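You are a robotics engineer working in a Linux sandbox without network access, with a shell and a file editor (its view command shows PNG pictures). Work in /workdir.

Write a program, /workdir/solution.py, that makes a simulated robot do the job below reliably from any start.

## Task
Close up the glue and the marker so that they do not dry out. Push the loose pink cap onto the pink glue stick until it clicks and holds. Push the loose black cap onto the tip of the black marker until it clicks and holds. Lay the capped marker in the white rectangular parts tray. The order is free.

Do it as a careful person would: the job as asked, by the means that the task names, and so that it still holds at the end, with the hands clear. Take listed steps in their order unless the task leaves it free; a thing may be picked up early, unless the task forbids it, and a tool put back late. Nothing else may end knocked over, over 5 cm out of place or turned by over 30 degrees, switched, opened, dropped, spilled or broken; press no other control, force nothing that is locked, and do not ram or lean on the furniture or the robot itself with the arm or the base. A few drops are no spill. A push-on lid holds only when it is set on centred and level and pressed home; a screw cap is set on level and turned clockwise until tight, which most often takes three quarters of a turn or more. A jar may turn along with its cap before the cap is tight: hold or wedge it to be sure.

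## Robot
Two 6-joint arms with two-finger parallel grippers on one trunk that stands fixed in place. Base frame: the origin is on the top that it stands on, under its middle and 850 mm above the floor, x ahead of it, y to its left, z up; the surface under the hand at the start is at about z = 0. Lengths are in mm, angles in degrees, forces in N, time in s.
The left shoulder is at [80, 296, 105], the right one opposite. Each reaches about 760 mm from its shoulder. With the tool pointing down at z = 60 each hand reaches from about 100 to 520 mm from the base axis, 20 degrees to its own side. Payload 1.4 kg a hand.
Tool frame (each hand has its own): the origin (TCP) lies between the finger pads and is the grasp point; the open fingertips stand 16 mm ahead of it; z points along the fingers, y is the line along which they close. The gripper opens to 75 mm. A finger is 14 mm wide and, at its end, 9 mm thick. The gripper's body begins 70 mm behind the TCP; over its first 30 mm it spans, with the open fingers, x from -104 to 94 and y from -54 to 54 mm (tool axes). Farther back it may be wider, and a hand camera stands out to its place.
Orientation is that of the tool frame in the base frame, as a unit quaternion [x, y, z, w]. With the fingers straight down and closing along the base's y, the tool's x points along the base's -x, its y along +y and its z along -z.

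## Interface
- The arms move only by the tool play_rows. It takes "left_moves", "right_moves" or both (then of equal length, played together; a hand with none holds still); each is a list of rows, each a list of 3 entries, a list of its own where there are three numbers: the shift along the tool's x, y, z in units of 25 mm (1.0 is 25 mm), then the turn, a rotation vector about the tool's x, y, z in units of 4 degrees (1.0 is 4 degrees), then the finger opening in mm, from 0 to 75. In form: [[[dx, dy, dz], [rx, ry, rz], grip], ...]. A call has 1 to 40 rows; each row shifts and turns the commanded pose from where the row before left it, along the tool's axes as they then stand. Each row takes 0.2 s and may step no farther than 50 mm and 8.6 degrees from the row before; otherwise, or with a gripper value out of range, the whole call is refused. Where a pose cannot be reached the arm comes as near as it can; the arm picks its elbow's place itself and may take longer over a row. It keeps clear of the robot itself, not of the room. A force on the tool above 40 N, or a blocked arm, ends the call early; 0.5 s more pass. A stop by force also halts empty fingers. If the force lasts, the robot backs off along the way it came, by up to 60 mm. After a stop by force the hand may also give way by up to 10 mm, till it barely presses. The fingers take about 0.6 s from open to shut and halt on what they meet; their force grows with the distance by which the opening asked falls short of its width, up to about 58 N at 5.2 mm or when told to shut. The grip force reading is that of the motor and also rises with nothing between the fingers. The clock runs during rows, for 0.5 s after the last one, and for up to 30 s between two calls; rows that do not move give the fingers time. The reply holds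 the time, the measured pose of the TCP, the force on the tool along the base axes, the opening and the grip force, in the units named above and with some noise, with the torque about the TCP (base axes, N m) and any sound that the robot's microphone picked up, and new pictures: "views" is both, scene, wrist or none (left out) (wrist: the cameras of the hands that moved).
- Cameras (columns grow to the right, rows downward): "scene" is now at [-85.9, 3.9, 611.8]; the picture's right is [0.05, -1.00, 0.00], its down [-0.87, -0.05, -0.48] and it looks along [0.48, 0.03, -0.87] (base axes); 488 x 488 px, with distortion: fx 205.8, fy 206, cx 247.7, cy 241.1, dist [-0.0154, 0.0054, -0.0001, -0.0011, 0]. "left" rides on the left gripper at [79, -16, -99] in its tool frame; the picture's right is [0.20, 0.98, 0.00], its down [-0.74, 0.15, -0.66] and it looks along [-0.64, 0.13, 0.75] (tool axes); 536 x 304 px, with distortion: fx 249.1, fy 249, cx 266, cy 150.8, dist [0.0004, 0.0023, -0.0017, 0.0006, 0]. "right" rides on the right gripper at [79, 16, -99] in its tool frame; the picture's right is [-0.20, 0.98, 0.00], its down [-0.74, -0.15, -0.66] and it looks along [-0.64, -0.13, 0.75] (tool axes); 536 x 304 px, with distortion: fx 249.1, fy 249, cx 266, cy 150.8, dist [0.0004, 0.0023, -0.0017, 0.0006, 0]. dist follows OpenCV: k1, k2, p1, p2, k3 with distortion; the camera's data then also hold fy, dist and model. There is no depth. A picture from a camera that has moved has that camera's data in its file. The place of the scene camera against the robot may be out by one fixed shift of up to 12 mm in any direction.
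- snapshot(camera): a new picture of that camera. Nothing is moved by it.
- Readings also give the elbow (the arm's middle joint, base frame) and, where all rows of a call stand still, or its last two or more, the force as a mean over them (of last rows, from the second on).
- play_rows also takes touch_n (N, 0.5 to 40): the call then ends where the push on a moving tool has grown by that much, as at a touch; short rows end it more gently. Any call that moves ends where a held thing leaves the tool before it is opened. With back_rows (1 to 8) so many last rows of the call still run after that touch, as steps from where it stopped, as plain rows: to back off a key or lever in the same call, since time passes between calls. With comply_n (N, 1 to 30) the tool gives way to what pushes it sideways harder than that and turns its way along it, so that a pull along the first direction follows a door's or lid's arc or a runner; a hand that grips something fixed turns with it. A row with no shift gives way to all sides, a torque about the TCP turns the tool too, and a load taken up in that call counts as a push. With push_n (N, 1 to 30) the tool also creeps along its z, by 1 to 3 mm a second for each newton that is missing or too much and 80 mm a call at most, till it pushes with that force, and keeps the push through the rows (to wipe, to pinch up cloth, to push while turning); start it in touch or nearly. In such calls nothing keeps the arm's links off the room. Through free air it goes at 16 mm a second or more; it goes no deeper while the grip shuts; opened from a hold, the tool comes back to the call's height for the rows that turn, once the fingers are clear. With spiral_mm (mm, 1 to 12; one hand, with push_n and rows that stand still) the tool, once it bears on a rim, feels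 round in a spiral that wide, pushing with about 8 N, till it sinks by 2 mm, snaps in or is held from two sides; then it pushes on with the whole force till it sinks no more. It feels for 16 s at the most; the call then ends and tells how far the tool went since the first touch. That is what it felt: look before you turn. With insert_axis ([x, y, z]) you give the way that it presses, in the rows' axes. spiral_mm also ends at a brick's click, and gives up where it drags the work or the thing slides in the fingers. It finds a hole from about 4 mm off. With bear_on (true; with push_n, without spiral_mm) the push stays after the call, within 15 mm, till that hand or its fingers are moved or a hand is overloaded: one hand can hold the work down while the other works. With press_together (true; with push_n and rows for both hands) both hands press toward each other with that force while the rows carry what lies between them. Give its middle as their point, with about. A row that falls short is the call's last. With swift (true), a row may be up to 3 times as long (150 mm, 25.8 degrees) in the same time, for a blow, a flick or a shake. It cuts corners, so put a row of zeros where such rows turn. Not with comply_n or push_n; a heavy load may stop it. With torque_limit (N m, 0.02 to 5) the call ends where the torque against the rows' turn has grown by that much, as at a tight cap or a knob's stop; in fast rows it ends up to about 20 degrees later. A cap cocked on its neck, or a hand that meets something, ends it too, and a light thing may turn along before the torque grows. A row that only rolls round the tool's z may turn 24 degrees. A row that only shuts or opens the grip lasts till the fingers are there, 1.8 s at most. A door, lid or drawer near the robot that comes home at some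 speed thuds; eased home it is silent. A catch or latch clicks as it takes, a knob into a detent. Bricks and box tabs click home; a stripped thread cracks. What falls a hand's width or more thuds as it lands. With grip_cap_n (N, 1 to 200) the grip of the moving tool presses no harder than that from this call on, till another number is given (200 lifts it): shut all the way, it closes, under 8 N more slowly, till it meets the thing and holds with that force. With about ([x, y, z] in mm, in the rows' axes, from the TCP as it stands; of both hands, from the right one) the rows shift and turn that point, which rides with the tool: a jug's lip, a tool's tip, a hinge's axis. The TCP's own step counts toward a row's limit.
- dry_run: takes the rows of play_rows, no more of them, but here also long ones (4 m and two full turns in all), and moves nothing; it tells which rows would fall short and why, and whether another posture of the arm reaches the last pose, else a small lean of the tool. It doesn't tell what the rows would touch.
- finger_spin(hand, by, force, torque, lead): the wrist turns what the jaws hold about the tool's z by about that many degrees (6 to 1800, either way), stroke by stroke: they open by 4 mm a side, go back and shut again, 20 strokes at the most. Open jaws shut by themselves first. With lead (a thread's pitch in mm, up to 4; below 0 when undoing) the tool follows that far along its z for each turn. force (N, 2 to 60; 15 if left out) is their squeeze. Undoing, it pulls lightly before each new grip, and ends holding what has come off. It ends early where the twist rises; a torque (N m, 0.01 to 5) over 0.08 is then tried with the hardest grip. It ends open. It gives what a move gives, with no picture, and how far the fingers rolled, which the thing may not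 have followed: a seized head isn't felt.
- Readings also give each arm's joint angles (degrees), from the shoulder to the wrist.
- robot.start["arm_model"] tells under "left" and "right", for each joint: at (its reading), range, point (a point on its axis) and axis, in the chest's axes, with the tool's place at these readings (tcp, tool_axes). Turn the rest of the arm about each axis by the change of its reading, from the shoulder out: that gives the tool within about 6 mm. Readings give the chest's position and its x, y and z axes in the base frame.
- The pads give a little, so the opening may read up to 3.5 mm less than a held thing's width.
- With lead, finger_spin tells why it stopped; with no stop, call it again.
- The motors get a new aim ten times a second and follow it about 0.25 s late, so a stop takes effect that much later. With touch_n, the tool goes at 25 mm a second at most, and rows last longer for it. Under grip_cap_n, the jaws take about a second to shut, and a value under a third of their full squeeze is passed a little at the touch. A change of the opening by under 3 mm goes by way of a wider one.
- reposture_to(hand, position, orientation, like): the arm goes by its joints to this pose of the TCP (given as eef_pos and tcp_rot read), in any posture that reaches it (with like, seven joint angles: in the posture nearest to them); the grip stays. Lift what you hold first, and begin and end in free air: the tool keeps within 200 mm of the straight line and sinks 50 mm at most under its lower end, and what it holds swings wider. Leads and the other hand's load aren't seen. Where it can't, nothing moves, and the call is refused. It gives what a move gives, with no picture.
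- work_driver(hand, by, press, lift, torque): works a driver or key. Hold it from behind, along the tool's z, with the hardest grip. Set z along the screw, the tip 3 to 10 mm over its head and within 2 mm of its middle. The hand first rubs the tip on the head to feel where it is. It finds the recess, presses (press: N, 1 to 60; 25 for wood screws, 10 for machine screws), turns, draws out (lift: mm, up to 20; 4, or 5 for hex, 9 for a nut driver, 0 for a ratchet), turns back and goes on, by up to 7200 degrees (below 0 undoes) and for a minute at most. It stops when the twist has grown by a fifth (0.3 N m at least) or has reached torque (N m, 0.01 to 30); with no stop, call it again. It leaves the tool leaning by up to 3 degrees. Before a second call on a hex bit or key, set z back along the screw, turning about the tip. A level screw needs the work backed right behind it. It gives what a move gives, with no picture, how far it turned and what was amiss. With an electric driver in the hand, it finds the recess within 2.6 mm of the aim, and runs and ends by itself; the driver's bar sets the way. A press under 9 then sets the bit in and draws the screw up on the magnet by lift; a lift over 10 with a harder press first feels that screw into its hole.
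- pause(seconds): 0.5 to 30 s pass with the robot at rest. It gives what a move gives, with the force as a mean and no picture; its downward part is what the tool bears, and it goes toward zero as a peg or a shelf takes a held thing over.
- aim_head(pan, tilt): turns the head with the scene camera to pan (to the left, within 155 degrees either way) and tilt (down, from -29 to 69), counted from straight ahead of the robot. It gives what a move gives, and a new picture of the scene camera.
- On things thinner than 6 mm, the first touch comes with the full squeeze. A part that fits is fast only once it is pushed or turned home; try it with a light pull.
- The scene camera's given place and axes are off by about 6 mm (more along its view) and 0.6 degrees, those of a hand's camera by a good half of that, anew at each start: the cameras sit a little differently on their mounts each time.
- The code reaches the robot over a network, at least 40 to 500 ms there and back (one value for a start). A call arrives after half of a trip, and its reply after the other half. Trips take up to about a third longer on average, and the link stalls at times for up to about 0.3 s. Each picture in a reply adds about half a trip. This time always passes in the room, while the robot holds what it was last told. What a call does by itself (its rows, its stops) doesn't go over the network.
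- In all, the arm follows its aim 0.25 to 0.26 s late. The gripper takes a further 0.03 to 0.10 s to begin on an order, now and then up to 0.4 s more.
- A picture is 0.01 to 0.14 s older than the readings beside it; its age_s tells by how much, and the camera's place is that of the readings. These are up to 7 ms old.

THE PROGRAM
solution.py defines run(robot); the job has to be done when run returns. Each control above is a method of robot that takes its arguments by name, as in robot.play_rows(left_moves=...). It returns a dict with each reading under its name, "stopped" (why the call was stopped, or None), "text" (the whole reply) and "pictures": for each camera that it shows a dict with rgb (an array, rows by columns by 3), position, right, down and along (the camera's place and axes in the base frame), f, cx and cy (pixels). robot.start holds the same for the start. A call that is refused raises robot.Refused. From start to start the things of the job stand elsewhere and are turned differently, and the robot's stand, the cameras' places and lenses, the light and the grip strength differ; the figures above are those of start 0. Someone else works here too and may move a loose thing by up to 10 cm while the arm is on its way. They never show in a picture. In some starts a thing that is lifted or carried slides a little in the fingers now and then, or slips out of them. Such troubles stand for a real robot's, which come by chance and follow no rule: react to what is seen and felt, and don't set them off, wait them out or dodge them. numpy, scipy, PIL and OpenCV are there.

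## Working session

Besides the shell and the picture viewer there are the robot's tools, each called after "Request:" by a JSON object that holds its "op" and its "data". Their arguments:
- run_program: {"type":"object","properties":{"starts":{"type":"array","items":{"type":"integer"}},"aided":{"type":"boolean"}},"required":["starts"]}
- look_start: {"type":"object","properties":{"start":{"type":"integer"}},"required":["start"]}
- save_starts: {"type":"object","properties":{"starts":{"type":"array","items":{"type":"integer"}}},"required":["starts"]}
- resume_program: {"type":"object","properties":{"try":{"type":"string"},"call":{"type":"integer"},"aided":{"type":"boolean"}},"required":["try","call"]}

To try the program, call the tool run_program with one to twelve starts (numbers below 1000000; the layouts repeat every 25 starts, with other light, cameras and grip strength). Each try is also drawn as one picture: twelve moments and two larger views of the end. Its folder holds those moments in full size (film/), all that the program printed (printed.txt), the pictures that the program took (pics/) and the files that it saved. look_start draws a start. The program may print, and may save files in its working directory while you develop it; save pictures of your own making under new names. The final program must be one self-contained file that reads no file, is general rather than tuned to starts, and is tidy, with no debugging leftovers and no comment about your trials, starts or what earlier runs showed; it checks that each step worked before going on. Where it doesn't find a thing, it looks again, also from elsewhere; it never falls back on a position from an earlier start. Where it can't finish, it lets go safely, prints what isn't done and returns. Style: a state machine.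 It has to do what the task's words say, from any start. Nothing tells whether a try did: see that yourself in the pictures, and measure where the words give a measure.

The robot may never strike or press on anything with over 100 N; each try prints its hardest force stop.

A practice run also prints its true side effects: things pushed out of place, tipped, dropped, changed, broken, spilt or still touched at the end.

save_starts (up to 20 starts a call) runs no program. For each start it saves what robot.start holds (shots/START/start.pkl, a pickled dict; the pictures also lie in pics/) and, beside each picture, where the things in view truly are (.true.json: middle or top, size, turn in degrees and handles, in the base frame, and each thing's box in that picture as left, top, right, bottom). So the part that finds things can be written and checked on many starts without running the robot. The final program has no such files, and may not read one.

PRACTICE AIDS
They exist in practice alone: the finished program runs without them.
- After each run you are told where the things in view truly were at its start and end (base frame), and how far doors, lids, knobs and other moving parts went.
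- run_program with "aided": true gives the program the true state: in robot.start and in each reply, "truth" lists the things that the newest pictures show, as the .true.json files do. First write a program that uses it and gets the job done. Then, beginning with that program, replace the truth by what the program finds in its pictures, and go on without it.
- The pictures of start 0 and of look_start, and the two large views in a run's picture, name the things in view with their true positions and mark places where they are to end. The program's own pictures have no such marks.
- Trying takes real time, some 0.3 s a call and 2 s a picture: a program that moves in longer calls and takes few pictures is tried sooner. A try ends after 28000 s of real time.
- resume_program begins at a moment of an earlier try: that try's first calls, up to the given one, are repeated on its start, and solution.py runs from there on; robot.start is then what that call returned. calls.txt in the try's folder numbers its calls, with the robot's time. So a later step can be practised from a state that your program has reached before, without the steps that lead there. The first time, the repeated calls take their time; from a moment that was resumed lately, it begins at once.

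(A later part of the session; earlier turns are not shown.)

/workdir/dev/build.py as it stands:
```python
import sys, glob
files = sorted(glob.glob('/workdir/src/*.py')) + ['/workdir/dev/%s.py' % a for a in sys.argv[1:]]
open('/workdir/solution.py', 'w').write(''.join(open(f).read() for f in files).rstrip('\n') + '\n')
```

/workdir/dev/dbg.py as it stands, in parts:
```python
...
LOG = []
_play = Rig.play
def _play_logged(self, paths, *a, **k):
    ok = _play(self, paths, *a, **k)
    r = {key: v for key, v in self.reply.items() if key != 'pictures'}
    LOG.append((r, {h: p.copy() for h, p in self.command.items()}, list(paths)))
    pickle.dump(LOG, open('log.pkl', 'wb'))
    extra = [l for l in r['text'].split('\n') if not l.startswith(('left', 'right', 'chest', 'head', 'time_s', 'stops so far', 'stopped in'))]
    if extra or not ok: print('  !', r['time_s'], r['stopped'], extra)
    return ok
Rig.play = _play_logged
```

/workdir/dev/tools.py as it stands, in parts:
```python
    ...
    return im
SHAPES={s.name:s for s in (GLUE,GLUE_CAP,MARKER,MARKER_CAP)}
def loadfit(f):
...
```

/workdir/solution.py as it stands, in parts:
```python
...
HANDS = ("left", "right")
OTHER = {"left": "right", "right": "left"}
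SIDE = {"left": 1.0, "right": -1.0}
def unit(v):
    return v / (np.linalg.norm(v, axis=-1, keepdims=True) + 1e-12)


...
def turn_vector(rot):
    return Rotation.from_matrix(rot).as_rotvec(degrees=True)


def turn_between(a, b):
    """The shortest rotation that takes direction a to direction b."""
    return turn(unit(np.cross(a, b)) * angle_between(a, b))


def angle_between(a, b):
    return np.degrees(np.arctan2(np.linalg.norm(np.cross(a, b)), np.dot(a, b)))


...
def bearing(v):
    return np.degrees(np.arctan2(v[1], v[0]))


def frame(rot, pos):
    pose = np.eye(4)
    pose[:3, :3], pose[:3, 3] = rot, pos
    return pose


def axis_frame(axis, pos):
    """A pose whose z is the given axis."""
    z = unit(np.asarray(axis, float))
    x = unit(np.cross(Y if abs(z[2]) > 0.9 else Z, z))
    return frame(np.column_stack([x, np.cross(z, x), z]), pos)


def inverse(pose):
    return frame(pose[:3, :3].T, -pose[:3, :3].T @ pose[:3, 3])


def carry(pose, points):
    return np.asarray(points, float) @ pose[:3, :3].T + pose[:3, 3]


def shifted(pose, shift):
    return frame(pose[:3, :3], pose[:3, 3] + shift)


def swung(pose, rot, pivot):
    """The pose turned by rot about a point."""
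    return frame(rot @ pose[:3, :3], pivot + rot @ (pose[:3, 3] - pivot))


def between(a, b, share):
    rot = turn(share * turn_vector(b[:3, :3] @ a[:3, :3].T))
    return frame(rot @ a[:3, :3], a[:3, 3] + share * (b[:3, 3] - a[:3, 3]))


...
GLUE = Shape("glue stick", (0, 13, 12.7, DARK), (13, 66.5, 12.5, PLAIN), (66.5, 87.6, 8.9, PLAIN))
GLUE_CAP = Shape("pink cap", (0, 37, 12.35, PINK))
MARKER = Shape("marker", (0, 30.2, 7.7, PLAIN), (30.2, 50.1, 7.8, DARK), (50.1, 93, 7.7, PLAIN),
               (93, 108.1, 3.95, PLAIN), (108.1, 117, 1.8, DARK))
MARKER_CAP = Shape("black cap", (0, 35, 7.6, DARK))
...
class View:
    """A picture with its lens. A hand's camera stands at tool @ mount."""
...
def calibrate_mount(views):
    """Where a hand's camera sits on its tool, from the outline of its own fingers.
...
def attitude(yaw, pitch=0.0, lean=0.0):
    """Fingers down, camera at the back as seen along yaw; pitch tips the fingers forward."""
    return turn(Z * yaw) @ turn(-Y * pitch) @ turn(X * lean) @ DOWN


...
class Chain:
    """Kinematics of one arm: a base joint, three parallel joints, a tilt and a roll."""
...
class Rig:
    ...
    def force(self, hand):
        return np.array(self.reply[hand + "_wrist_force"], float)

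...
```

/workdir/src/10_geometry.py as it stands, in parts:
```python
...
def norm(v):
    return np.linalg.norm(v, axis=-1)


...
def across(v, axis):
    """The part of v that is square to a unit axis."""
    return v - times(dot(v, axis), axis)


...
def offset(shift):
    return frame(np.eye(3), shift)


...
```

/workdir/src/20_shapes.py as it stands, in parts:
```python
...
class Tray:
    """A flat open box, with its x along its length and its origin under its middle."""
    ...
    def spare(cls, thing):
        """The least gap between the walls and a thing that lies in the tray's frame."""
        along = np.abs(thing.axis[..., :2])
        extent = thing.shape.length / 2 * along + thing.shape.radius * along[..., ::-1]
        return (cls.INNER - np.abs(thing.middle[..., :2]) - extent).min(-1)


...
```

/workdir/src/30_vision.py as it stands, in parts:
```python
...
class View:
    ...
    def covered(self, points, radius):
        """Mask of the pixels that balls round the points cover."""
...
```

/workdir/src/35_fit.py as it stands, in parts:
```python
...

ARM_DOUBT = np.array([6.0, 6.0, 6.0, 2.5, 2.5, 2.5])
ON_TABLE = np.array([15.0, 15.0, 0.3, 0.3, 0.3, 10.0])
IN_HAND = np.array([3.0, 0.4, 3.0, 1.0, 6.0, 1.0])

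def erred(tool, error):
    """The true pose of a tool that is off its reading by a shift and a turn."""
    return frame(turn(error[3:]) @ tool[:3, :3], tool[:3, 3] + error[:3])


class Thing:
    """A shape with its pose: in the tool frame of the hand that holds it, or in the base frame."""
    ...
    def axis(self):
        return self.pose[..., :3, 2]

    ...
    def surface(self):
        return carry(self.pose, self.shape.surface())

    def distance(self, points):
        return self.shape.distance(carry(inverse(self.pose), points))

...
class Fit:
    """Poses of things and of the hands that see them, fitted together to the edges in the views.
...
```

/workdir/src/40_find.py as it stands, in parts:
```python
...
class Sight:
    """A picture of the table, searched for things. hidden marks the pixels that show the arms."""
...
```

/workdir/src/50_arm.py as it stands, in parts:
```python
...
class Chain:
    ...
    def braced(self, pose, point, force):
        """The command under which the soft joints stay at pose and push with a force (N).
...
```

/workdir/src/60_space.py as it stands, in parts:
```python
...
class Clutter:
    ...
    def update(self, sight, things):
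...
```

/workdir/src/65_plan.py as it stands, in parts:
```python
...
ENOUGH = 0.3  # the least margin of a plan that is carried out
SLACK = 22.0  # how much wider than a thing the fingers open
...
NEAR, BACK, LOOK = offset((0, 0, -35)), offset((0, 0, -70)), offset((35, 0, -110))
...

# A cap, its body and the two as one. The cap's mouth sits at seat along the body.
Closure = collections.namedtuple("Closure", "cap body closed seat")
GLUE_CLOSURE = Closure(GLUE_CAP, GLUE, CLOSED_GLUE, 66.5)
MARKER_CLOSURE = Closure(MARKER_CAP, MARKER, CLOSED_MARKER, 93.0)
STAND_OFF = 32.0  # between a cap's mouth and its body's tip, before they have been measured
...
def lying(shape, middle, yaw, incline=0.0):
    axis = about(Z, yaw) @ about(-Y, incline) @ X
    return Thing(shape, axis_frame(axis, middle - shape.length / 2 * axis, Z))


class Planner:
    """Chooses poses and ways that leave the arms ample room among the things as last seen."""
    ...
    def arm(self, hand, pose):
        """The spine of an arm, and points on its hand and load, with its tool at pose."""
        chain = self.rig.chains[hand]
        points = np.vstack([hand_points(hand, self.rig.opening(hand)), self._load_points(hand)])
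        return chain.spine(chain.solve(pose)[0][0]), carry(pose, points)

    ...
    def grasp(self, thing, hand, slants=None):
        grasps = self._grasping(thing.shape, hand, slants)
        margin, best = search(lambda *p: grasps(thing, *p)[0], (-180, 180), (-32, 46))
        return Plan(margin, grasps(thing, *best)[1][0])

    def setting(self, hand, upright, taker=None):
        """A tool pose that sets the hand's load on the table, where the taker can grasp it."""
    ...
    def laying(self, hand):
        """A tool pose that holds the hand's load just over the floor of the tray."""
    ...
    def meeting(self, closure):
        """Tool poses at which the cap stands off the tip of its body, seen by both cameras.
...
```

```bash
cd /workdir && cat > src/55_rig.py <<'EOF'
class Setback(Exception):
    """A step did not work out."""


def line(start, goal, step=40.0, sweep=7.0):
    """Poses in even steps along the straight way from start to goal."""
    count = max(norm(goal[:3, 3] - start[:3, 3]) / step,
                norm(turn_vector(goal[:3, :3] @ start[:3, :3].T)) / sweep)
    count = int(count) + 1
    return [between(start, goal, (i + 1) / count) for i in range(count)]


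class Rig:
    """The robot's arms and cameras, with what was last asked of them and last read."""

    def __init__(self, robot):
        self.robot, self.reply = robot, robot.start
        chest = np.array(robot.start["chest position"], float)
        self.chains = {hand: Chain(robot.start["arm_model"][hand], chest) for hand in HANDS}
        self.command = {hand: self.tool(hand) for hand in HANDS}
        self.grip = {hand: min(self.opening(hand), 75.0) for hand in HANDS}
        self.mounts = dict.fromkeys(HANDS)
        self.errors = {hand: np.zeros(6) for hand in HANDS}

    def tool(self, hand):
        return frame(Rotation.from_quat(self.reply[hand + "_tcp_rot"]).as_matrix(),
                     self.reply[hand + "_eef_pos"])

    def true_tool(self, hand):
        return erred(self.tool(hand), self.errors[hand])

    def opening(self, hand):
        return float(self.reply[hand + "_opening"])

    def heard_click(self):
        return any(line.startswith("heard") and ("snap" in line or "click" in line)
                   for line in self.reply["text"].splitlines())

    def view(self, camera):
        picture = self.robot.snapshot(camera=camera)["pictures"][camera]
        if camera not in HANDS:
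            return View(picture)
        return View(picture, camera, self.tool(camera), self.mounts[camera], self.opening(camera))

    def play(self, paths):
        """Lead each hand through its poses; a hand with fewer waits at its last."""
        count = max(len(path) for path in paths.values())
        for first in range(0, count, 40):
            self.reply = self.robot.play_rows(**{
                hand + "_moves": [self._row(hand, path[min(i, len(path) - 1)])
                                  for i in range(first, min(first + 40, count))]
                for hand, path in paths.items()})
            if self.reply["stopped"] or "out of reach" in self.reply["text"]:
                self.command.update({hand: self.tool(hand) for hand in paths})
                raise Setback(f"a move ended early ({self.reply['stopped'] or 'out of reach'})")

    def _row(self, hand, pose):
        step = inverse(self.command[hand]) @ pose
        self.command[hand] = pose
        return [(step[:3, 3] / 25).tolist(), (turn_vector(step[:3, :3]) / 4).tolist(),
                float(self.grip[hand])]

    def move(self, hand, *poses, step=35.0):
        legs = zip((self.command[hand], *poses), poses)
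        self.play({hand: [pose for start, goal in legs for pose in line(start, goal, step)]})

    def set_grip(self, hand, opening):
        self.grip[hand] = opening
        self.play({hand: [self.command[hand]]})

    def aimed(self, hand, goal):
        """The command that brings the true tool to goal."""
        return self.command[hand] @ inverse(self.true_tool(hand)) @ goal

    def steer(self, hand, goal, within=1.0, step=12.0):
        """Bring the true tool to goal, making up for what the soft joints fall short."""
        for _ in range(3):
            self.move(hand, self.aimed(hand, goal), step=step)
            if norm(self.true_tool(hand)[:3, 3] - goal[:3, 3]) < within:
                break


EOF
cat > src/70_skills.py <<'EOF'
# ---------------------------------------------------------------- skills

PARK = {hand: frame(attitude(10 * SIDE[hand], 35), (220, 330 * SIDE[hand], 190)) for hand in HANDS}
OVER_BARE_TABLE = {hand: frame(attitude(-55 * SIDE[hand], 8), (276, 221 * SIDE[hand], 160))
                   for hand in HANDS}


class Skills:
    """What the hands can do with the things. Each skill checks itself and raises Setback."""

    def __init__(self, robot):
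        self.rig = Rig(robot)
        self.things = {}
        self.planner = Planner(self.rig, self.things)
        self.ways_out = {}  # for a hand at work, the pose to which it can back off
        self.misses = []  # things that a hand's camera did not find where they were expected

    # -- seeing

    def calibrate(self):
        """Find each hand camera's place on its tool from pictures of its fingers."""
        rig = self.rig
        rig.play({hand: line(rig.command[hand], OVER_BARE_TABLE[hand]) for hand in HANDS})
        wide = {hand: rig.view(hand) for hand in HANDS}
        rig.grip.update(dict.fromkeys(HANDS, 25.0))
        rig.play({hand: [rig.command[hand]] for hand in HANDS})
        for hand in HANDS:
            rig.mounts[hand], support = calibrate_mount([wide[hand], rig.view(hand)])
            print("mount", hand, round(support, 2))
        rig.grip.update(dict.fromkeys(HANDS, 75.0))
        rig.play({hand: line(rig.command[hand], PARK[hand]) for hand in HANDS})

    def sight(self, camera):
        view = self.rig.view(camera)
        hidden = np.zeros(view.rgb.shape[:2], bool)
        for hand in HANDS:
            spine, points = self.planner.arm(hand, self.rig.tool(hand))
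            hidden |= view.covered(spine, LINK + 15) | view.covered(points, 14)
        return Sight(view, hidden, [chain.base for chain in self.rig.chains.values()])

    def find(self, sight, shapes):
        """Give each shape its likeliest place in a picture. Returns the shapes not found."""
        candidates = []
        for shape in shapes:
            for merit, thing in sight.find(shape):
                doubts = sum(miss.shape is shape and miss.upright == thing.upright
                             and norm(miss.middle - thing.middle) < 30 for miss in self.misses)
                usual = thing.upright != (shape in (MARKER, CLOSED_MARKER))
                if merit > 0.15:
                    candidates.append((merit + 0.15 * usual - 0.12 * doubts, thing))
        for shape in shapes:
            self.things.pop(shape, None)
        for merit, thing in sorted(candidates, key=lambda entry: -entry[0]):
            taken = [other.distance(thing.surface()).min() < -1 or other.distance(thing.middle) < 8
                     for other in self.things.values()
                     if not other.hand and TRAY not in (other.shape, thing.shape)]
            if merit > 0.3 and thing.shape not in self.things and not any(taken):
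                self.things[thing.shape] = thing
                print("  found", thing.shape.name, round(merit, 2), thing.middle.round(), thing.axis.round(2))
        return [shape for shape in shapes if shape not in self.things]

    def measure(self, hands, shapes, doubt):
        """Fit things to new pictures of these hands' cameras. Returns them in the base frame."""
        things = [self.things[shape] for shape in shapes]
        others = [thing for thing in self.things.values() if not thing.hand and thing not in things]
        fit = Fit([self.rig.view(hand) for hand in hands], things, doubt, self.rig.errors, others)
        for i, thing in enumerate(things):
            if not any(fit.support[hand, i] > 0.45 and fit.count[hand, i] >= 10 for hand in hands):
                self.misses.append(thing)
                raise Setback(f"the {thing.shape.name} is not where it was expected")
        self.rig.errors.update(fit.errors)
        self.things.update(zip(shapes, fit.things))
        return fit.placed

    # -- moving

    def check_load(self, hand):
        load = self.planner.load(hand)
        if load and abs(self.rig.opening(hand) - 2 * load.shape.radius) > 5:
            del self.things[load.shape]
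            raise Setback(f"the {load.shape.name} is not in the {hand} hand")

    def travel(self, hand, goal):
        if np.allclose(self.rig.command[hand], goal):
            return
        route = self.planner.route(hand, goal)
        if route is None:
            raise Setback(f"the {hand} hand has no free way")
        self.rig.errors[hand] = np.zeros(6)
        self.rig.move(hand, *route)
        self.check_load(hand)

    def back_off(self, hand):
        if hand in self.ways_out:
            self.rig.move(hand, *self.ways_out.pop(hand), step=20)

    def park(self, hand):
        self.back_off(hand)
        self.travel(hand, PARK[hand])

    def approach(self, hand, pose, shapes):
        """Bring the tool by sight to a pose that was planned for the first of these things."""
        rig, shape = self.rig, shapes[0]
        relative = inverse(self.things[shape].pose) @ pose
        self.park(OTHER[hand])
        self.travel(hand, pose @ LOOK)
        self.measure([hand], shapes, 30)
        self.ways_out[hand] = [rig.command[hand]]
        rig.steer(hand, self.things[shape].pose @ relative @ NEAR, within=2, step=25)
        self.measure([hand], shapes, 7)
        self.ways_out[hand].insert(0, rig.command[hand])
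        rig.steer(hand, self.things[shape].pose @ relative)
        return relative

    def pick(self, shape, hand, pose):
        rig = self.rig
        rig.grip[hand] = 2 * shape.radius + SLACK
        relative = self.approach(hand, pose, [shape])
        for _ in range(3):
            thing, = self.measure([hand], [shape], 4)
            if norm((thing.pose @ relative - rig.true_tool(hand))[:3, 3]) < 2.5:
                break
            rig.steer(hand, thing.pose @ relative)
        held = Thing(shape, inverse(rig.true_tool(hand)) @ thing.pose)
        rig.set_grip(hand, 0)
        pose = axis_frame(unit(across(held.axis, Y)), across(held.point(0), Y), -Z)
        self.things[shape] = Thing(shape, pose, hand)
        self.check_load(hand)
        self.back_off(hand)
        self.check_load(hand)
        self.measure([hand], [shape], 6)

    def let_go(self, hand, slack=SLACK):
        """Open the fingers on a load that rests on something, and back off."""
        load = self.planner.load(hand)
        self.things[load.shape] = Thing(load.shape, self.rig.true_tool(hand) @ load.pose)
        self.rig.set_grip(hand, 2 * load.shape.radius + slack)
        self.back_off(hand)

    def lay_in_tray(self, hand, pose):
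        self.approach(hand, pose, [TRAY, CLOSED_MARKER])
        self.let_go(hand, SLACK / 2)
        marker = self.things[CLOSED_MARKER]
        middle = marker.middle * (1, 1, 0) + (Tray.FLOOR + marker.shape.radius) * Z
        self.things[CLOSED_MARKER] = lying(CLOSED_MARKER, middle, bearing(marker.axis))
        self.rig.set_grip(hand, 75)
        self.measure([hand], [CLOSED_MARKER, TRAY], 15)

    def set_down(self, hand, pose):
        """Lower the load to the table at a tool pose, and let go."""
        self.park(OTHER[hand])
        self.travel(hand, pose @ NEAR)
        self.ways_out[hand] = [pose @ NEAR, pose @ LOOK]
        self.rig.steer(hand, pose)
        self.let_go(hand)

    # -- capping

    def _cap_pose(self, closure, height):
        """The tool pose at which the cap is in line with its body, its mouth at this height."""
        cap, body = (self.placed(shape) for shape in closure[:2])
        tool = self.rig.true_tool(self.things[closure.cap].hand)
        return shifted(swung(tool, turn_between(cap.axis, body.axis), cap.point(0)),
                       body.point(height) - cap.point(0))

    def placed(self, shape):
        thing = self.things[shape]
        return Thing(shape, self.rig.true_tool(thing.hand) @ thing.pose) if thing.hand else thing

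    def _gauge(self, closure, doubt=4):
        """Measure the cap's mouth: its height along the body, its offset and its tilt."""
        for hand in HANDS:
            self.check_load(hand)
        cap, body = self.measure(HANDS, closure[:2], doubt)
        mouth = carry(inverse(body.pose), cap.point(0))
        print("  mouth", mouth.round(1), angle_between(cap.axis, body.axis).round(1))
        return mouth[2], norm(mouth[:2]), angle_between(cap.axis, body.axis)

    def meet(self, closure, poses):
        hand = self.things[closure.cap].hand
        if not self.things[closure.body].hand:
            self.rig.grip[OTHER[hand]] = 75.0
        self.park(hand)
        self.travel(OTHER[hand], poses[OTHER[hand]])
        self.travel(hand, poses[hand])
        self._gauge(closure, 25)

    def slide_on(self, closure):
        """Bring the cap in line with its body and slide it on, as far as it goes freely."""
        hand, tip = self.things[closure.cap].hand, closure.body.length
        self.ways_out[hand] = [self.rig.aimed(hand, self._cap_pose(closure, tip + STAND_OFF))]
        for aim, play in ((tip + 14, 3.0), (tip + 4, 0.9), (closure.seat + 17, closure.play),
                          (closure.seat + 4, 3.0)):
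            for _ in range(4):
                self.rig.steer(hand, self._cap_pose(closure, aim), within=0.7, step=6)
                height, off, tilt = self._gauge(closure)
                if abs(height - aim) < 4 and off < play and tilt < 3 + play:
                    break
            if abs(height - aim) > 5 or off > 2 * play:
                raise Setback(f"the {closure.cap.name} does not line up")

    def _ease(self, goals, rows=5):
        self.rig.play({hand: [between(self.rig.command[hand], goal, (i + 1) / rows)
                              for i in range(rows)] for hand, goal in goals.items()})

    def press_home(self, closure):
        """Press ever harder till the cap clicks, then try it with a light pull."""
        rig, cap, body = self.rig, self.things[closure.cap], self.things[closure.body]
        seated = {cap.hand: rig.aimed(cap.hand, self._cap_pose(closure, closure.seat))}
        pushes = {cap.hand: (cap.point(0), -cap.axis)}
        if body.hand:
            seated[body.hand] = rig.command[body.hand]
            pushes[body.hand] = (body.point(closure.seat), body.axis)
        for force in (5, 9, 13, 18, 24):
            self._ease({hand: rig.chains[hand].braced(seated[hand], point, force * way)
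                        for hand, (point, way) in pushes.items()})
            clicked = rig.heard_click()
            print("  press", force, clicked, [(rig.tool(h)[:3, 3] - seated[h][:3, 3]).round(1) for h in seated], [rig.reply[h + "_wrist_force"] for h in seated])
            self._gauge(closure)
            if clicked:
                break
        self._ease(seated)
        self._gauge(closure)
        if not clicked:
            raise Setback(f"the {closure.cap.name} did not click")

    def hand_over(self, closure):
        """Leave the capped thing where it stands or in one hand, and back off with the other."""
        cap, body = self.things.pop(closure.cap), self.things.pop(closure.body)
        closed, giver = Thing(closure.closed, body.pose, body.hand), cap.hand
        if body.hand and closure is GLUE_CLOSURE:
            closed, giver = Thing(closure.closed, cap.pose @ offset(-closure.seat * Z), cap.hand), body.hand
        self.things[closure.closed] = closed
        self.ways_out[giver] = [self.rig.command[giver] @ BACK]
        self.rig.set_grip(giver, 2 * closure.body.radius + SLACK)
        self.park(giver)


EOF
cat > src/80_job.py <<'EOF'
# ---------------------------------------------------------------- the job

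State = enum.Enum("State", "PREPARE SURVEY CHOOSE PICK SET_DOWN MEET SLIDE_ON PRESS HAND_OVER LAY "
                           "RECOVER GIVE_UP DONE")
MOST_SETBACKS, MOST_STEPS = 4, 60


class Job:
    """The state machine. Each state is the method of its name, which returns the next state."""

    def __init__(self, robot):
        self.skills = Skills(robot)
        self.things, self.planner = self.skills.things, self.skills.planner
        self.unclosed = [MARKER_CLOSURE, GLUE_CLOSURE]
        self.inspected = False  # whether nothing was handled since the last survey
        self.shape = self.hand = self.pose = self.taker = None  # what the next state works on

    def run(self):
        state, setbacks = State.PREPARE, 0
        for _ in range(MOST_STEPS):
            print(state.name)
            try:
                state = getattr(self, state.name.lower())()
            except (Setback, self.skills.rig.robot.Refused) as why:
                print(f"{state.name}: {why}")
                setbacks += 1
                state = State.RECOVER if setbacks < MOST_SETBACKS else State.GIVE_UP
            if state in (State.DONE, State.GIVE_UP):
                break
        print("end", state)

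    def prepare(self):
        self.skills.calibrate()
        return State.SURVEY

    def survey(self):
        shapes = [TRAY]
        for closure in (MARKER_CLOSURE, GLUE_CLOSURE):
            shapes += closure[:2] if closure in self.unclosed else [closure.closed]
        shapes = [s for s in shapes if s not in self.things or not self.things[s].hand]
        sight = self.skills.sight("scene")
        missing = self.skills.find(sight, shapes)
        self.planner.clutter.update(sight, [t for t in self.things.values() if not t.hand])
        if missing:
            raise Setback("cannot find the " + " or the ".join(shape.name for shape in missing))
        self.inspected = True
        return State.CHOOSE

    def _marker_in_tray(self):
        marker = self.things.get(CLOSED_MARKER)
        if not marker or marker.hand:
            return False
        return Tray.spare(Thing(marker.shape, inverse(self.things[TRAY].pose) @ marker.pose)) > -12

    def choose(self):
        marker, glue = self.things.get(CLOSED_MARKER), self.things.get(CLOSED_GLUE)
        if glue and glue.hand:
            self.hand, self.taker = glue.hand, None
            return State.SET_DOWN
        if marker and marker.hand:
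            return State.LAY
        if marker and not self._marker_in_tray():
            return self._fetch([marker])
        if self.unclosed:
            parts = [self.things[self.unclosed[0].body], self.things[self.unclosed[0].cap]]
            parts = [t for t in parts if not t.hand and not (t.shape is GLUE and t.upright)]
            return self._fetch(parts) if parts else State.MEET
        return State.DONE if self.inspected else State.RECOVER

    def _fetch(self, things):
        """Share the things out among the free hands. One that is awkward is first set elsewhere."""
        free = [hand for hand in HANDS if not self.planner.load(hand)]
        if things[0].shape is GLUE_CAP:
            free.reverse()
        options = []
        for hands in itertools.permutations(free, len(things)):
            options.append([(self.planner.grasp(thing, hand), thing, hand)
                            for thing, hand in zip(things, hands)])
            print("  plan", [(round(p.margin, 2), t.shape.name, h) for p, t, h in options[-1]])
            if min(plan.margin for plan, _, _ in options[-1]) > ENOUGH:
                plan, thing, self.hand = options[-1][0]
                self.shape, self.pose, self.taker = thing.shape, plan.pose, None
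                return State.PICK
        _, thing, self.taker = min(options[0], key=lambda entry: entry[0].margin)
        plan, self.hand = max(((self.planner.grasp(thing, hand, (-180, 180)), hand)
                               for hand in free), key=lambda entry: entry[0].margin)
        if plan.margin > ENOUGH:
            self.shape, self.pose = thing.shape, plan.pose
            return State.PICK
        if len(free) == 1:
            self.hand = self.taker = OTHER[free[0]]
            return State.SET_DOWN
        raise Setback(f"no hand can grasp the {thing.shape.name}")

    def pick(self):
        self.inspected = False
        self.skills.pick(self.shape, self.hand, self.pose)
        return State.SET_DOWN if self.taker else State.CHOOSE

    def set_down(self):
        load = self.planner.load(self.hand)
        plan = self.planner.setting(self.hand, load.axis[2] < -0.66, self.taker)
        if plan.margin < ENOUGH:
            raise Setback(f"there is no place for the {load.shape.name}")
        self.skills.set_down(self.hand, plan.pose)
        return State.RECOVER

    def meet(self):
        self.inspected = False
        plan = self.planner.meeting(self.unclosed[0])
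        print("  plan", round(plan.margin, 2), [p[:3, 3].round() for p in plan.pose.values()])
        if plan.margin < ENOUGH:
            raise Setback(f"there is no room to put on the {self.unclosed[0].cap.name}")
        self.skills.meet(self.unclosed[0], plan.pose)
        return State.SLIDE_ON

    def slide_on(self):
        self.skills.slide_on(self.unclosed[0])
        return State.PRESS

    def press(self):
        self.skills.press_home(self.unclosed[0])
        return State.HAND_OVER

    def hand_over(self):
        self.skills.hand_over(self.unclosed.pop(0))
        return State.CHOOSE

    def lay(self):
        self.inspected = False
        self.hand = self.things[CLOSED_MARKER].hand
        plan = self.planner.laying(self.hand)
        print("  plan", round(plan.margin, 2), plan.pose[:3, 3].round())
        if plan.margin < ENOUGH:
            self.taker = "left"
            return State.SET_DOWN
        self.skills.lay_in_tray(self.hand, plan.pose)
        return State.CHOOSE

    def recover(self):
        for hand in sorted(HANDS, key=lambda hand: hand not in self.skills.ways_out):
            self.skills.check_load(hand)
            if not self.planner.load(hand):
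                self.skills.rig.grip[hand] = max(self.skills.rig.grip[hand], 40)
            self.skills.park(hand)
        return State.SURVEY


def run(robot):
    Job(robot).run()
EOF
python - <<'EOF'
def sub(f,a,b):
    s=open(f).read(); assert a in s,(f,a); open(f,'w').write(s.replace(a,b))
sub('src/65_plan.py','''# A cap, its body and the two as one. The cap's mouth sits at seat along the body.
Closure = collections.namedtuple("Closure", "cap body closed seat")
GLUE_CLOSURE = Closure(GLUE_CAP, GLUE, CLOSED_GLUE, 66.5)
MARKER_CLOSURE = Closure(MARKER_CAP, MARKER, CLOSED_MARKER, 93.0)''','''# A cap, its body and the two as one. The cap's mouth sits at seat along the body, and it goes
# on if it is no more than play off centre.
Closure = collections.namedtuple("Closure", "cap body closed seat play")
GLUE_CLOSURE = Closure(GLUE_CAP, GLUE, CLOSED_GLUE, 66.5, 1.6)
MARKER_CLOSURE = Closure(MARKER_CAP, MARKER, CLOSED_MARKER, 93.0, 0.9)''')
sub('src/35_fit.py','''ARM_DOUBT = np.array([6.0, 6.0, 6.0, 2.5, 2.5, 2.5])
ON_TABLE = np.array([15.0, 15.0, 0.3, 0.3, 0.3, 10.0])
IN_HAND = np.array([3.0, 0.4, 3.0, 1.0, 6.0, 1.0])''','''ARM_DOUBT = np.array([10.0, 10.0, 7.0, 2.5, 2.5, 2.5])
ON_TABLE = np.array([5.0, 5.0, 0.3, 0.3, 0.3, 10.0])
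IN_HAND = np.array([3.0, 0.6, 3.0, 1.0, 6.0, 1.0])''')
s=open('dev/dbg.py').read()
a=s.index('def _play_logged')
s=s[:a]+'''def _play_logged(self, paths, *a, **k):
    try: _play(self, paths, *a, **k)
    finally:
        r = {key: v for key, v in self.reply.items() if key != 'pictures'}
        LOG.append((r, {h: p.copy() for h, p in self.command.items()}, list(paths)))
        pickle.dump(LOG, open('log.pkl', 'wb'))
        extra = [l for l in r['text'].split('\\n') if not l.startswith(('left', 'right', 'chest', 'head', 'time_s', 'stops so far', 'stopped in'))]
        if extra or r['stopped']: print('  !', r['time_s'], r['stopped'], extra)
Rig.play = _play_logged
'''
open('dev/dbg.py','w').write(s)
sub('dev/tools.py','(GLUE,GLUE_CAP,MARKER,MARKER_CAP)}','(GLUE,GLUE_CAP,MARKER,MARKER_CAP,CLOSED_GLUE,CLOSED_MARKER,TRAY)}')
EOF
python dev/build.py dbg && python -c "import solution" && wc -l solution.py
```

```text
1733 solution.py
```

Request:
{"op": "run_program", "data": {"starts": [20], "aided": true}}

```text
start 20: the program ran to its end; ended at 381 s after 241 calls; force stops 0; side effects: glue stick/cap is still touched; picture: runs/015_start20/film.png
truly, at the start (base frame, mm): glue stick middle [279.0, -244.0, 44.0], turned -14.0 degrees; marker middle [290.0, 79.0, 8.0], turned 0.0 degrees; piece tray top [539.0, 11.0, 4.0], turned 80.0 degrees; coffee spoon middle [445.0, 293.0, 93.0], turned -111.0 degrees; lid stopper middle [438.0, 348.0, 132.0], turned to 0.0 degrees (shut 0.0, open 80.0); cup lid middle [457.0, 340.0, 120.0], turned -100.0 degrees; cup middle [452.0, 332.0, 76.0], turned -100.0 degrees; stepped puzzle piece middle [411.0, -212.0, 3.0], turned -174.0 degrees; cup lid middle [451.0, 444.0, 120.0], turned 141.0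 degrees; lid stopper middle [555.0, 329.0, 132.0], turned to 0.0 degrees (shut 0.0, open 80.0); cup middle [446.0, 452.0, 76.0], turned 141.0 degrees; lid stopper middle [460.0, 463.0, 132.0], turned to 0.0 degrees (shut 0.0, open 80.0); cup lid middle [570.0, 343.0, 120.0], turned -54.0 degrees; suction tool middle [525.0, -408.0, 60.0], turned -152.0 degrees; coffee spoon middle [416.0, 477.0, 93.0], turned 128.0 degrees; cup pallet middle [510.0, 394.0, 26.0], turned -90.0 degrees
truly, at the end (base frame, mm): glue stick middle [289.0, -244.0, 45.0], turned -11.0 degrees; marker middle [530.0, 5.0, 14.0], turned 141.0 degrees; piece tray top [539.0, 11.0, 4.0], turned 80.0 degrees; glue cap middle [288.0, -249.0, 104.0], turned -3.0 degrees; stepped puzzle piece middle [411.0, -212.0, 3.0], turned -174.0 degrees; cup pallet middle [250.0, -405.0, 25.0], turned -90.0 degrees; puzzle tile middle [435.0, -159.0, 3.0], turned -84.0 degrees; L-shaped puzzle piece middle [399.0, -114.0, 3.0], turned -172.0 degrees; suction tool middle [525.0, -408.0, 60.0], turned -152.0 degrees; marker cap middle [495.0, -35.0, 14.0], turned 65.0 degrees; puzzle bar middle [588.0, -196.0, 3.0], turned -176.0 degrees; puzzle bar middle [579.0, -88.0, 3.0], turned -178.0 degrees; puzzle tray middle [539.0, 11.0, 6.0], turned 80.0 degrees
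truly, parts that move: lid stopper turns from 0 (shut) to 80 (open) degrees: 0 at the start, 0 to 0 on the way, 0 at the end; lid stopper turns from 0 (shut) to 80 (open) degrees: 0 at the start, 0 to 0 on the way, 0 at the end; lid stopper turns from 0 (shut) to 80 (open) degrees: 0 at the start, 0 to 0 on the way, 0 at the end; lid stopper turns from 0 (shut) to 80 (open) degrees: 0 at the start, 0 to 0 on the way, 0 at the end
lan 1.0 [array([ 182., -189.,  146.]), array([ 266., -249.,  150.])]
  fit 41 ['pink cap', 'glue stick'] 25 r0:0.88/36 l0:1.00/38 l1:0.80/108 r1:0.82/49 l[-12.8  -9.1   8.9   1.2   1.9  -1.7] r[-7.9 -3.   3.2 -2.6  0.3  0.2] 1.1s
  mouth [-11.6   7.7 122.2] 1.6
SLIDE_ON
  fit 42 ['pink cap', 'glue stick'] 4 r0:0.59/24 l0:0.92/36 l1:0.24/32 r1:0.67/43 l[-0.2 -5.1 -2.9  0.4 -1.  -1.4] r[ 0.4  4.8 -0.8 -5.1  4.   0.9] 0.6s
  mouth [ 9.8 -6.5 97.1] 1.9
  fit 43 ['pink cap', 'glue stick'] 4 r0:0.56/23 l0:0.95/37 l1:0.26/35 r1:0.71/49 l[-1.5 -1.6 -2.6 -2.9  0.6  0.1] r[ 5.   6.6 -1.9 -6.2  6.  -0.8] 0.7s
  mouth [  3.8  -3.3 100.5] 2.2
  fit 44 ['pink cap', 'glue stick'] 4 r0:0.88/35 l0:0.90/35 l1:0.19/25 r1:0.62/43 l[-0.5 -5.6 -4.7 -0.6 -1.3 -0.5] r[ 2.   5.  -2.6 -4.2  3.6  0.1] 0.5s
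  mouth [ -1.6   1.1 102. ] 2.1
  fit 45 ['pink cap', 'glue stick'] 4 r0:0.51/20 l0:0.95/37 l1:0.19/25 r1:0.90/64 l[-5.8 -5.3  0.2  1.4 -1.8 -1.4] r[-1.2  1.6  2.2 -4.9  3.7  0.7] 0.4s
  mouth [-3.9  2.5 95.1] 3.2
  fit 46 ['pink cap', 'glue stick'] 4 r0:0.62/25 l0:0.95/38 l1:0.17/22 r1:0.85/61 l[-2.1 -4.8 -5.7 -0.6 -2.  -0.6] r[ 2.1  5.  -0.9 -5.   4.  -0.3] 0.6s
  mouth [ 2.7 -2.7 89.9] 1.7
  fit 47 ['pink cap', 'glue stick'] 4 r0:0.60/24 l0:0.95/38 l1:0.24/31 r1:0.92/68 l[-6.1 -4.1 -2.5  0.8 -2.8 -0.7] r[ 1.2  2.8  1.2 -4.6  3.9 -0.1] 0.6s
  mouth [-2.   2.1 93.5] 1.9
  fit 48 ['pink cap', 'glue stick'] 4 r0:0.71/30 l0:1.00/37 l1:0.32/39 r1:0.58/39 l[ 0.8 -1.5  0.  -4.   3.4 -1.9] r[ 2.   4.9 -2.5 -4.4  2.4  2.3] 0.8s
  mouth [-1.1 -0.  90. ] 7.2
  fit 49 ['pink cap', 'glue stick'] 4 r0:0.95/39 l0:0.08/3 l1:0.23/27 r1:0.89/55 l[-5.2  2.9 -1.7 -3.1 -1.1 -0.7] r[ 0.9 -0.3 -1.2 -2.5  2.3  0.6] 0.5s
  mouth [-1.7 -0.9 86.6] 2.8
  fit 50 ['pink cap', 'glue stick'] 4 r0:0.89/34 l0:0.31/11 l1:0.25/31 r1:0.88/57 l[-8.3 -4.7 -5.   1.4 -4.  -0.5] r[ 5.1  1.7 -0.2 -3.5  4.3  0. ] 0.5s
  mouth [ 3.8 -2.6 85.6] 2.4
  fit 51 ['pink cap', 'glue stick'] 4 r0:0.97/31 l0:0.14/4 l1:0.24/29 r1:0.47/28 l[-4.8  3.4 -2.5 -3.7 -1.3 -0.7] r[ 5.3  2.1  0.5 -1.7  1.   0.3] 0.8s
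  mouth [ 3.3 -2.  85.2] 2.5
  fit 52 ['pink cap', 'glue stick'] 4 r0:0.85/35 l0:0.14/5 l1:0.16/19 r1:0.84/51 l[-3.6  1.2 -2.9 -3.7 -1.2 -0.1] r[ 5.1  3.2  2.1 -3.8  2.5 -0.3] 0.8s
  mouth [ 2.6 -0.7 85.7] 0.7
  fit 53 ['pink cap', 'glue stick'] 4 r0:0.83/24 l0:0.00/0 l1:0.39/45 r1:0.28/15 l[ 3.7 -8.4 -1.8  4.8 -2.8 -0.6] r[-4.5  5.5  3.2 -2.3 -1.1 -0. ] 0.5s
SLIDE_ON: the glue stick is not where it was expected
end State.GIVE_UP
```

```bash
cd /workdir/runs/015_start20 && ls | head -5; head -c 9000 printed.txt | cut -c1-200
```

```text
calls.txt
film
film.png
fit000.pkl
fit000l.png
PREPARE
mount left 0.85
mount right 0.89
SURVEY
  found black cap 1.01 [314. 136.  18.] [0. 0. 1.]
  found marker 0.92 [281.  73.   8.] [0.03 1.   0.  ]
  found tray 0.77 [525.   3.   6.] [0. 0. 1.]
  found pink cap 0.71 [ 265. -193.   18.] [0. 0. 1.]
  found glue stick 0.55 [ 268. -247.   44.] [0. 0. 1.]
CHOOSE
  plan [(np.float64(1.0), 'marker', 'left'), (np.float64(1.0), 'black cap', 'right')]
PICK
  fit 0 ['marker'] 30 l0:0.81/128 l[-6.4 -5.2 10.7 -2.2  0.7 -0.7] 1.5s
  fit 1 ['marker'] 7 l0:0.72/113 l[-7.6 -7.8 -1.9 -6.1  0.1 -0.2] 0.4s
  fit 2 ['marker'] 4 l0:0.82/129 l[-5.8 -9.  -3.6 -4.9 -0.1 -0.1] 0.1s
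  fit 3 ['marker'] 4 l0:0.81/128 l[-4.9 -7.2 -2.9 -4.  -0.1 -0.1] 0.2s
  fit 4 ['marker'] 6 l0:0.83/73 l[ 0. -0.  0. -0. -0.  0.] 0.3s
CHOOSE
  plan [(np.float64(1.0), 'black cap', 'right')]
PICK
  fit 5 ['black cap'] 30 r0:1.00/52 r[-2.8 -3.5  4.1 -2.7 -1.6  0.1] 0.2s
  fit 6 ['black cap'] 7 r0:1.00/52 r[-3.2 -1.8 -0.4 -3.3 -1.2 -0.3] 0.1s
  fit 7 ['black cap'] 4 r0:1.00/52 r[-3.5 -2.2 -1.7 -2.5 -1.7  0.2] 0.1s
  fit 8 ['black cap'] 4 r0:0.96/50 r[-1.5 -1.9 -1.3 -2.8 -1.5 -0.3] 0.1s
  fit 9 ['black cap'] 6 r0:1.00/23 r[ 0.  0. -0. -0.  0.  0.] 0.1s
CHOOSE
MEET
  plan 0.76 [array([288., -28.,  90.]), array([201., -34., 143.])]
  fit 10 ['black cap', 'marker'] 25 l1:0.78/67 r0:1.00/23 l0:0.00/0 r1:0.81/44 l[-3.  -2.1 -5.1 -0.1 -0.5 -0.1] r[ 3.   2.1  5.1  0.3 -0.6  0.3] 1.1s
  mouth [ 10.3  -5.9 151.2] 1.5
SLIDE_ON
  fit 11 ['black cap', 'marker'] 4 l1:0.86/76 r0:1.00/23 l0:0.88/15 r1:0.09/5 l[-2.4 -1.1 -3.7 -0.7  0.2  0.1] r[ 2.4  1.1  3.7  0.8 -0.9 -0. ] 0.9s
  mouth [ -6.4   1.5 129. ] 2.2
  fit 12 ['black cap', 'marker'] 4 l1:0.85/84 r0:1.00/23 l0:1.00/17 r1:0.11/6 l[-3.  -1.2 -4.9  0.3  0.1  0.3] r[ 3.   1.2  4.9 -0.2 -1.1 -0.3] 0.6s
  mouth [  1.5  -0.2 132.5] 2.7
  fit 13 ['black cap', 'marker'] 4 l1:0.84/81 r0:1.00/24 l0:1.00/22 r1:0.18/10 l[-2.  -1.6 -4.7  0.3 -0.   1. ] r[ 2.   1.6  4.7 -0.2 -0.7 -0.9] 0.8s
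  mouth [ -0.6   1.1 122.9] 2.3
  fit 14 ['black cap', 'marker'] 4 l1:0.82/77 r0:0.96/23 l0:0.87/20 r1:0.10/6 l[-2.5 -1.3 -4.2  0.1  0.1  0.5] r[ 2.5  1.3  4.2  0.  -0.8 -0.4] 0.6s
  mouth [ -2.3  -0.1 119. ] 2.2
  fit 15 ['black cap', 'marker'] 4 l1:0.85/82 r0:1.00/24 l0:0.95/21 r1:0.22/13 l[-2.4 -1.3 -4.5  0.2  0.8  0.4] r[ 2.4  1.3  4.5 -0.1 -1.6 -0.3] 0.7s
  mouth [  0.5   0.7 122.6] 0.0
  fit 16 ['black cap', 'marker'] 4 l1:0.75/72 r0:0.93/14 l0:0.41/9 r1:0.15/8 l[-1.8 -0.7 -0.4 -1.5  0.1 -0.9] r[ 1.8  0.7  0.4  1.5 -0.2  1. ] 0.8s
  mouth [ -9.    3.4 107.2] 6.1
  fit 17 ['black cap', 'marker'] 4 l1:0.78/69 r0:0.94/17 l0:0.48/11 r1:0.24/14 l[-0.6 -0.8  0.3 -1.9  0.9 -2. ] r[ 0.6  0.8 -0.3  2.  -0.9  2.1] 0.6s
  mouth [ -8.1   2.8 108. ] 2.4
  fit 18 ['black cap', 'marker'] 4 l1:0.85/58 r0:0.96/23 l0:0.69/18 r1:0.77/58 l[-0.7 -2.3 -4.2 -1.  -0.5 -0.4] r[ 0.7  2.3  4.2  1.1 -0.1  0.5] 0.7s
  mouth [  2.7  -0.3 116.7] 6.4
  fit 19 ['black cap', 'marker'] 4 l1:0.91/59 r0:0.92/22 l0:0.78/21 r1:0.78/39 l[-0.7 -2.1 -3.8 -0.9 -0.5 -0.6] r[0.7 2.1 3.8 1.  0.  0.7] 0.8s
  mouth [  2.4  -0.6 114.2] 1.6
SLIDE_ON: the black cap does not line up
RECOVER
SURVEY
  found tray 0.78 [522.   3.   6.] [0. 0. 1.]
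  found pink cap 0.69 [ 265. -193.   18.] [0. 0. 1.]
  found glue stick 0.54 [ 268. -245.   44.] [0. 0. 1.]
CHOOSE
MEET
  plan 0.53 [array([231.,  11., 103.]), array([150.,   5., 163.])]
  fit 20 ['black cap', 'marker'] 25 l1:0.80/70 r0:1.00/23 l0:1.00/9 r1:0.77/41 l[-2.5 -2.7 -4.2 -0.9 -0.5 -0.4] r[ 2.5  2.7  4.2  1.1 -0.4  0.6] 0.6s
  mouth [ 10.8  -3.6 151.7] 1.9
SLIDE_ON
  fit 21 ['black cap', 'marker'] 4 l1:0.83/72 r0:1.00/23 l0:1.00/20 r1:0.74/39 l[-2.2 -3.  -3.9 -0.4  0.  -0.5] r[ 2.2  3.   3.9  0.6 -0.7  0.8] 0.6s
  mouth [ -0.2   0.9 130.2] 0.3
  fit 22 ['black cap', 'marker'] 4 l1:0.82/66 r0:0.96/22 l0:0.80/20 r1:0.77/43 l[-1.9 -3.2 -3.6 -0.6  0.  -0.8] r[ 1.9  3.2  3.6  0.8 -0.6  1. ] 0.7s
  mouth [ -0.5   0.  120.3] 1.2
  fit 23 ['black cap', 'marker'] 4 l1:0.90/56 r0:1.00/24 l0:0.72/21 r1:0.79/34 l[-2.  -3.1 -3.1 -0.7 -0.2 -0.9] r[ 2.   3.1  3.1  0.8 -0.2  1.1] 0.6s
  mouth [ -0.2   0.3 109.2] 0.2
  fit 24 ['black cap', 'marker'] 4 l1:0.90/43 r0:1.00/23 l0:0.78/21 r1:0.80/37 l[-2.1 -3.1 -3.3 -0.7 -0.2 -0.8] r[ 2.1  3.1  3.3  0.8 -0.1  0.9] 0.5s
  mouth [ 0.1 -0.  97.4] 0.4
PRESS
  press 5 False [array([ 2.2, -3.4,  1.8]), array([-0.7,  0.1,  0.2])] [[-3.6, 1.0, 3.9], [2.9, 0.1, -3.2]]
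  fit 25 ['black cap', 'marker'] 4 l1:0.87/41 r0:0.96/24 l0:0.72/21 r1:0.84/42 l[-0.3 -3.6 -3.6 -0.7 -0.4 -0.8] r[0.3 3.6 3.6 0.8 0.1 1. ] 0.7s
  mouth [-0.2  0.3 94.5] 1.0
  press 9 False [array([ 3.6, -4.5,  1.5]), array([-0.6, -0.7,  0.8])] [[-5.6, -0.3, 6.3], [8.3, -1.4, -4.2]]
  fit 26 ['black cap', 'marker'] 4 l1:0.91/41 r0:1.00/16 l0:0.62/13 r1:0.84/43 l[ 0.5 -4.2 -2.9 -0.5 -0.2 -0.7] r[-0.5  4.2  2.9  0.7 -0.1  0.9] 0.8s
  mouth [-0.3  0.4 93.2] 1.2
  ! 184.1 None ['heard: snap']
  press 13 True [array([ 5.3, -5.9,  1.2]), array([-0.7, -1.9,  1.4])] [[-7.9, 1.3, 8.3], [8.0, 1.5, -8.1]]
  fit 27 ['black cap', 'marker'] 4 l1:0.90/44 r0:0.94/16 l0:1.00/12 r1:0.86/44 l[ 1.  -4.4 -2.7 -0.5 -0.2 -0.6] r[-1.   4.4  2.7  0.6 -0.   0.8] 0.7s
  mouth [-0.3  0.2 91.9] 0.9
  fit 28 ['black cap', 'marker'] 4 l1:0.85/46 r0:0.94/16 l0:1.00/12 r1:0.88/45 l[-1.5 -3.7 -1.9 -0.5  0.3 -0.6] r[ 1.5  3.7  1.9  0.6 -0.5  0.8] 0.7s
  mouth [-0.2  0.2 91.8] 1.1
HAND_OVER
CHOOSE
LAY
  plan 0.86 [517.  14.  28.]
  fit 29 ['tray', 'capped marker'] 30 l1:0.81/82 l0:0.89/126 l[-13.3 -10.   21.8  -1.5   3.4  -1.7] 1.3s
  fit 30 ['tray', 'capped marker'] 7 l1:0.83/83 l0:0.38/51 l[-3.8  0.2  7.3 -1.7 -1.1 -0.2] 0.6s
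LAY: the tray is not where it was expected
RECOVER
SURVEY
  found pink cap 0.7 [ 265. -193.   18.] [0. 0. 1.]
  found tray 0.65 [525.   3.   6.] [0. 0. 1.]
  found glue stick 0.55 [ 268. -245.   44.] [0. 0. 1.]
CHOOSE
LAY
  plan 0.9 [520.  17.  28.]
  fit 31 ['tray', 'capped marker'] 30 l1:0.87/88 l0:0.85/126 l[-9.1 -8.5 19.5 -2.4  3.3 -1.2] 0.9s
  fit 32 ['tray', 'capped marker'] 7 l1:0.81/81 l0:0.31/43 l[-5.7  4.1  2.6  0.9  8.4 -0.1] 0.6s
LAY: the tray is not where it was expected
RECOVER
SURVEY
  found pink cap 0.7 [ 265. -193.   18.] [0. 0. 1.]
  found glue stick 0.55 [ 268. -247.   44.] [0. 0. 1.]
  found tray 0.53 [525.   3.   6.] [0. 0. 1.]
CHOOSE
LAY
  plan 0.84 [516.  -8.  29.]
  fit 33 ['tray', 'capped marker'] 30 l1:0.87/87 l0:0.79/100 l[-11.7  -9.4   7.7  -0.    1.4  -0.2] 1.0s
  fit 34 ['tray', 'capped marker'] 7 l1:0.89/89 l0:0.52/55 l[ 2.   3.9 -9.3 -0.3 -0.   0.1] 0.7s
  fit 35 ['capped marker', 'tray'] 15 l0:0.74/127 l1:0.70/128 l[-5.9 -6.9  2.9  0.1  0.2 -0.1] 0.7s
CHOOSE
  plan [(np.float64(0.47), 'pink cap', 'right')]
PICK
  fit 36 ['pink cap'] 30 r0:1.00/68 r[-1.9  4.2  9.3  1.1 -1.6 -0. ] 0.2s
  fit 37 ['pink cap'] 7 r0:0.94/64 r[-2.1 -1.5  6.5  0.5 -0.9  0. ] 0.2s
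  fit 38 ['pink cap'] 4 r0:0.97/66 r[-1.8 -0.7  4.6 -0.5 -1.8  0.2] 0.1s
  fit 39 ['pink cap'] 4 r0:0.97/66 r[-1.7 -0.3  4.6 -0.2 -1.6 -0.2] 0.1s
  fit 40 ['pink cap'] 6 r0:1.00/44 r[-0.  0.  0. -0. -0. -0.] 0.1s
CHOOSE
MEET
  plan 1.0 [array([ 182., -189.,  146.]), array([ 266., -249.,  150.])]
  fit 41 ['pink cap', 'glue stick'] 25 r0:0.88/36 l0:1.00/38 l1:0.80/108 r1:0.82/49 l[-12.8  -9.1   8.9   1.2   1.9  -1.7] r[-7.9 -3.   3.2 -2.6  0.3  0.2] 1.1s
  mouth [-11.6   7.7 122.2] 1.6
SLIDE_ON
  fit 42 ['pink cap', 'glue stick'] 4 r0:0.59/24 l0:0.92/36 l1:0.24/32 r1:0.67/43 l[-0.2 -5.1 -2.9  0.4 -1.  -1.4] r[ 0.4  4.8 -0.8 -5.1  4.   0.9] 0.6s
  mouth [ 9.8 -6.5 97.1] 1.9
  fit 43 ['pink cap', 'glue stick'] 4 r0:0.56/23 l0:0.95/37 l1:0.26/35 r1:0.71/49 l[-1.5 -1.6 -2.6 -2.9  0.6  0.1] r[ 5.   6.6 -1.9 -6.2  6.  -0.8] 0.7s
  mouth [  3.8  -3.3 100.5] 2.2
  fit 44 ['pink cap', 'glue stick'] 4 r0:0.88/35 l0:0.90/35 l1:0.19/25 r1:0.62/43 l[-0.5 -5.6 -4.7 -0.6 -1.3 -0.5] r[ 2.   5.  -2.6 -4.2  3.6  0.1] 0.5s
  mouth [ -1.6   1.1 102. ] 2.1
  fit 45 ['pink cap', 'glue stick'] 4 r0:0.51/20 l0:0.95/37 l1:0.19/25 r1:0.90/64 l[-5.8 -5.3  0.2  1.4 -1.8 -1.4] r[-1.2  1.6  2.2 -4.9  3.7  0.7] 0.4s
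  mouth [-3.9  2.5 95.1] 3.2
  fit 46 ['pink cap', 'glue stick'] 4 r0:0.62/25 l0:0.95/38 l1:0.17/22 r1:0.85/61 l[-2.1 -4.8 -5.7 -0.6 -2.  -0.6] r[ 2.1  5.  -0.9 -5.   4.  -0.3] 0.6s
  mouth [ 2.7 -2.7 89.9] 1.7
  fit 47 ['pink cap', 'glue stick'] 4 r0:0.60/24 l0:0.95/38 l1:0.24/31 r1:0.92/68 l[-6.1 -4.1 -2.5  0.8 -2.8 -0.7] r[ 1.2  2.8  1.2 -4.6  3.9 -0.1] 0.6s
  mouth [-2.   2.1 93.5] 1.9
  fit 48 ['pink cap', 'glue stick'] 4 r0:0.71/30 l0:1.00/37 l1:0.32/39 r1:0.58/39 l[ 0.8 -1.5  0.  -4.   3.4 -1.9] r[ 2.   4.9 -2.5 -4.4  2.4  2.3] 0.8s
  mouth [-1.1 -0.  90. ] 7.2
  fit 49 ['pink cap', 'glue stick'] 4 r0:0.95/39 l0:0.08/3 l1:0.23/27 r1:0.89/55 l[-5.2  2.9 -1.7 -3.1 -1.1 -0.7] r[ 0.9 -0.3 -1.2 -2.5  2.3  0.6] 0.5s
  mouth [-1.7 -0.9 86.6] 2.8
  fit 50 ['pink cap', 'glue stick'] 4 r0:0.89/34 l0:0.31/11 l1:0.25/31 r1:0.88/57 l[-8.3 -4.7 -5.   1.4 -4.  -0.5] r[ 5.1  1.7 -0.2 -3.5  4.3  0. ] 0.5s
  mouth [ 3.8 -2.6 85.6] 2.4
  fit 51 ['pink cap', 'glue stick'] 4 r0:0.97/31 
```

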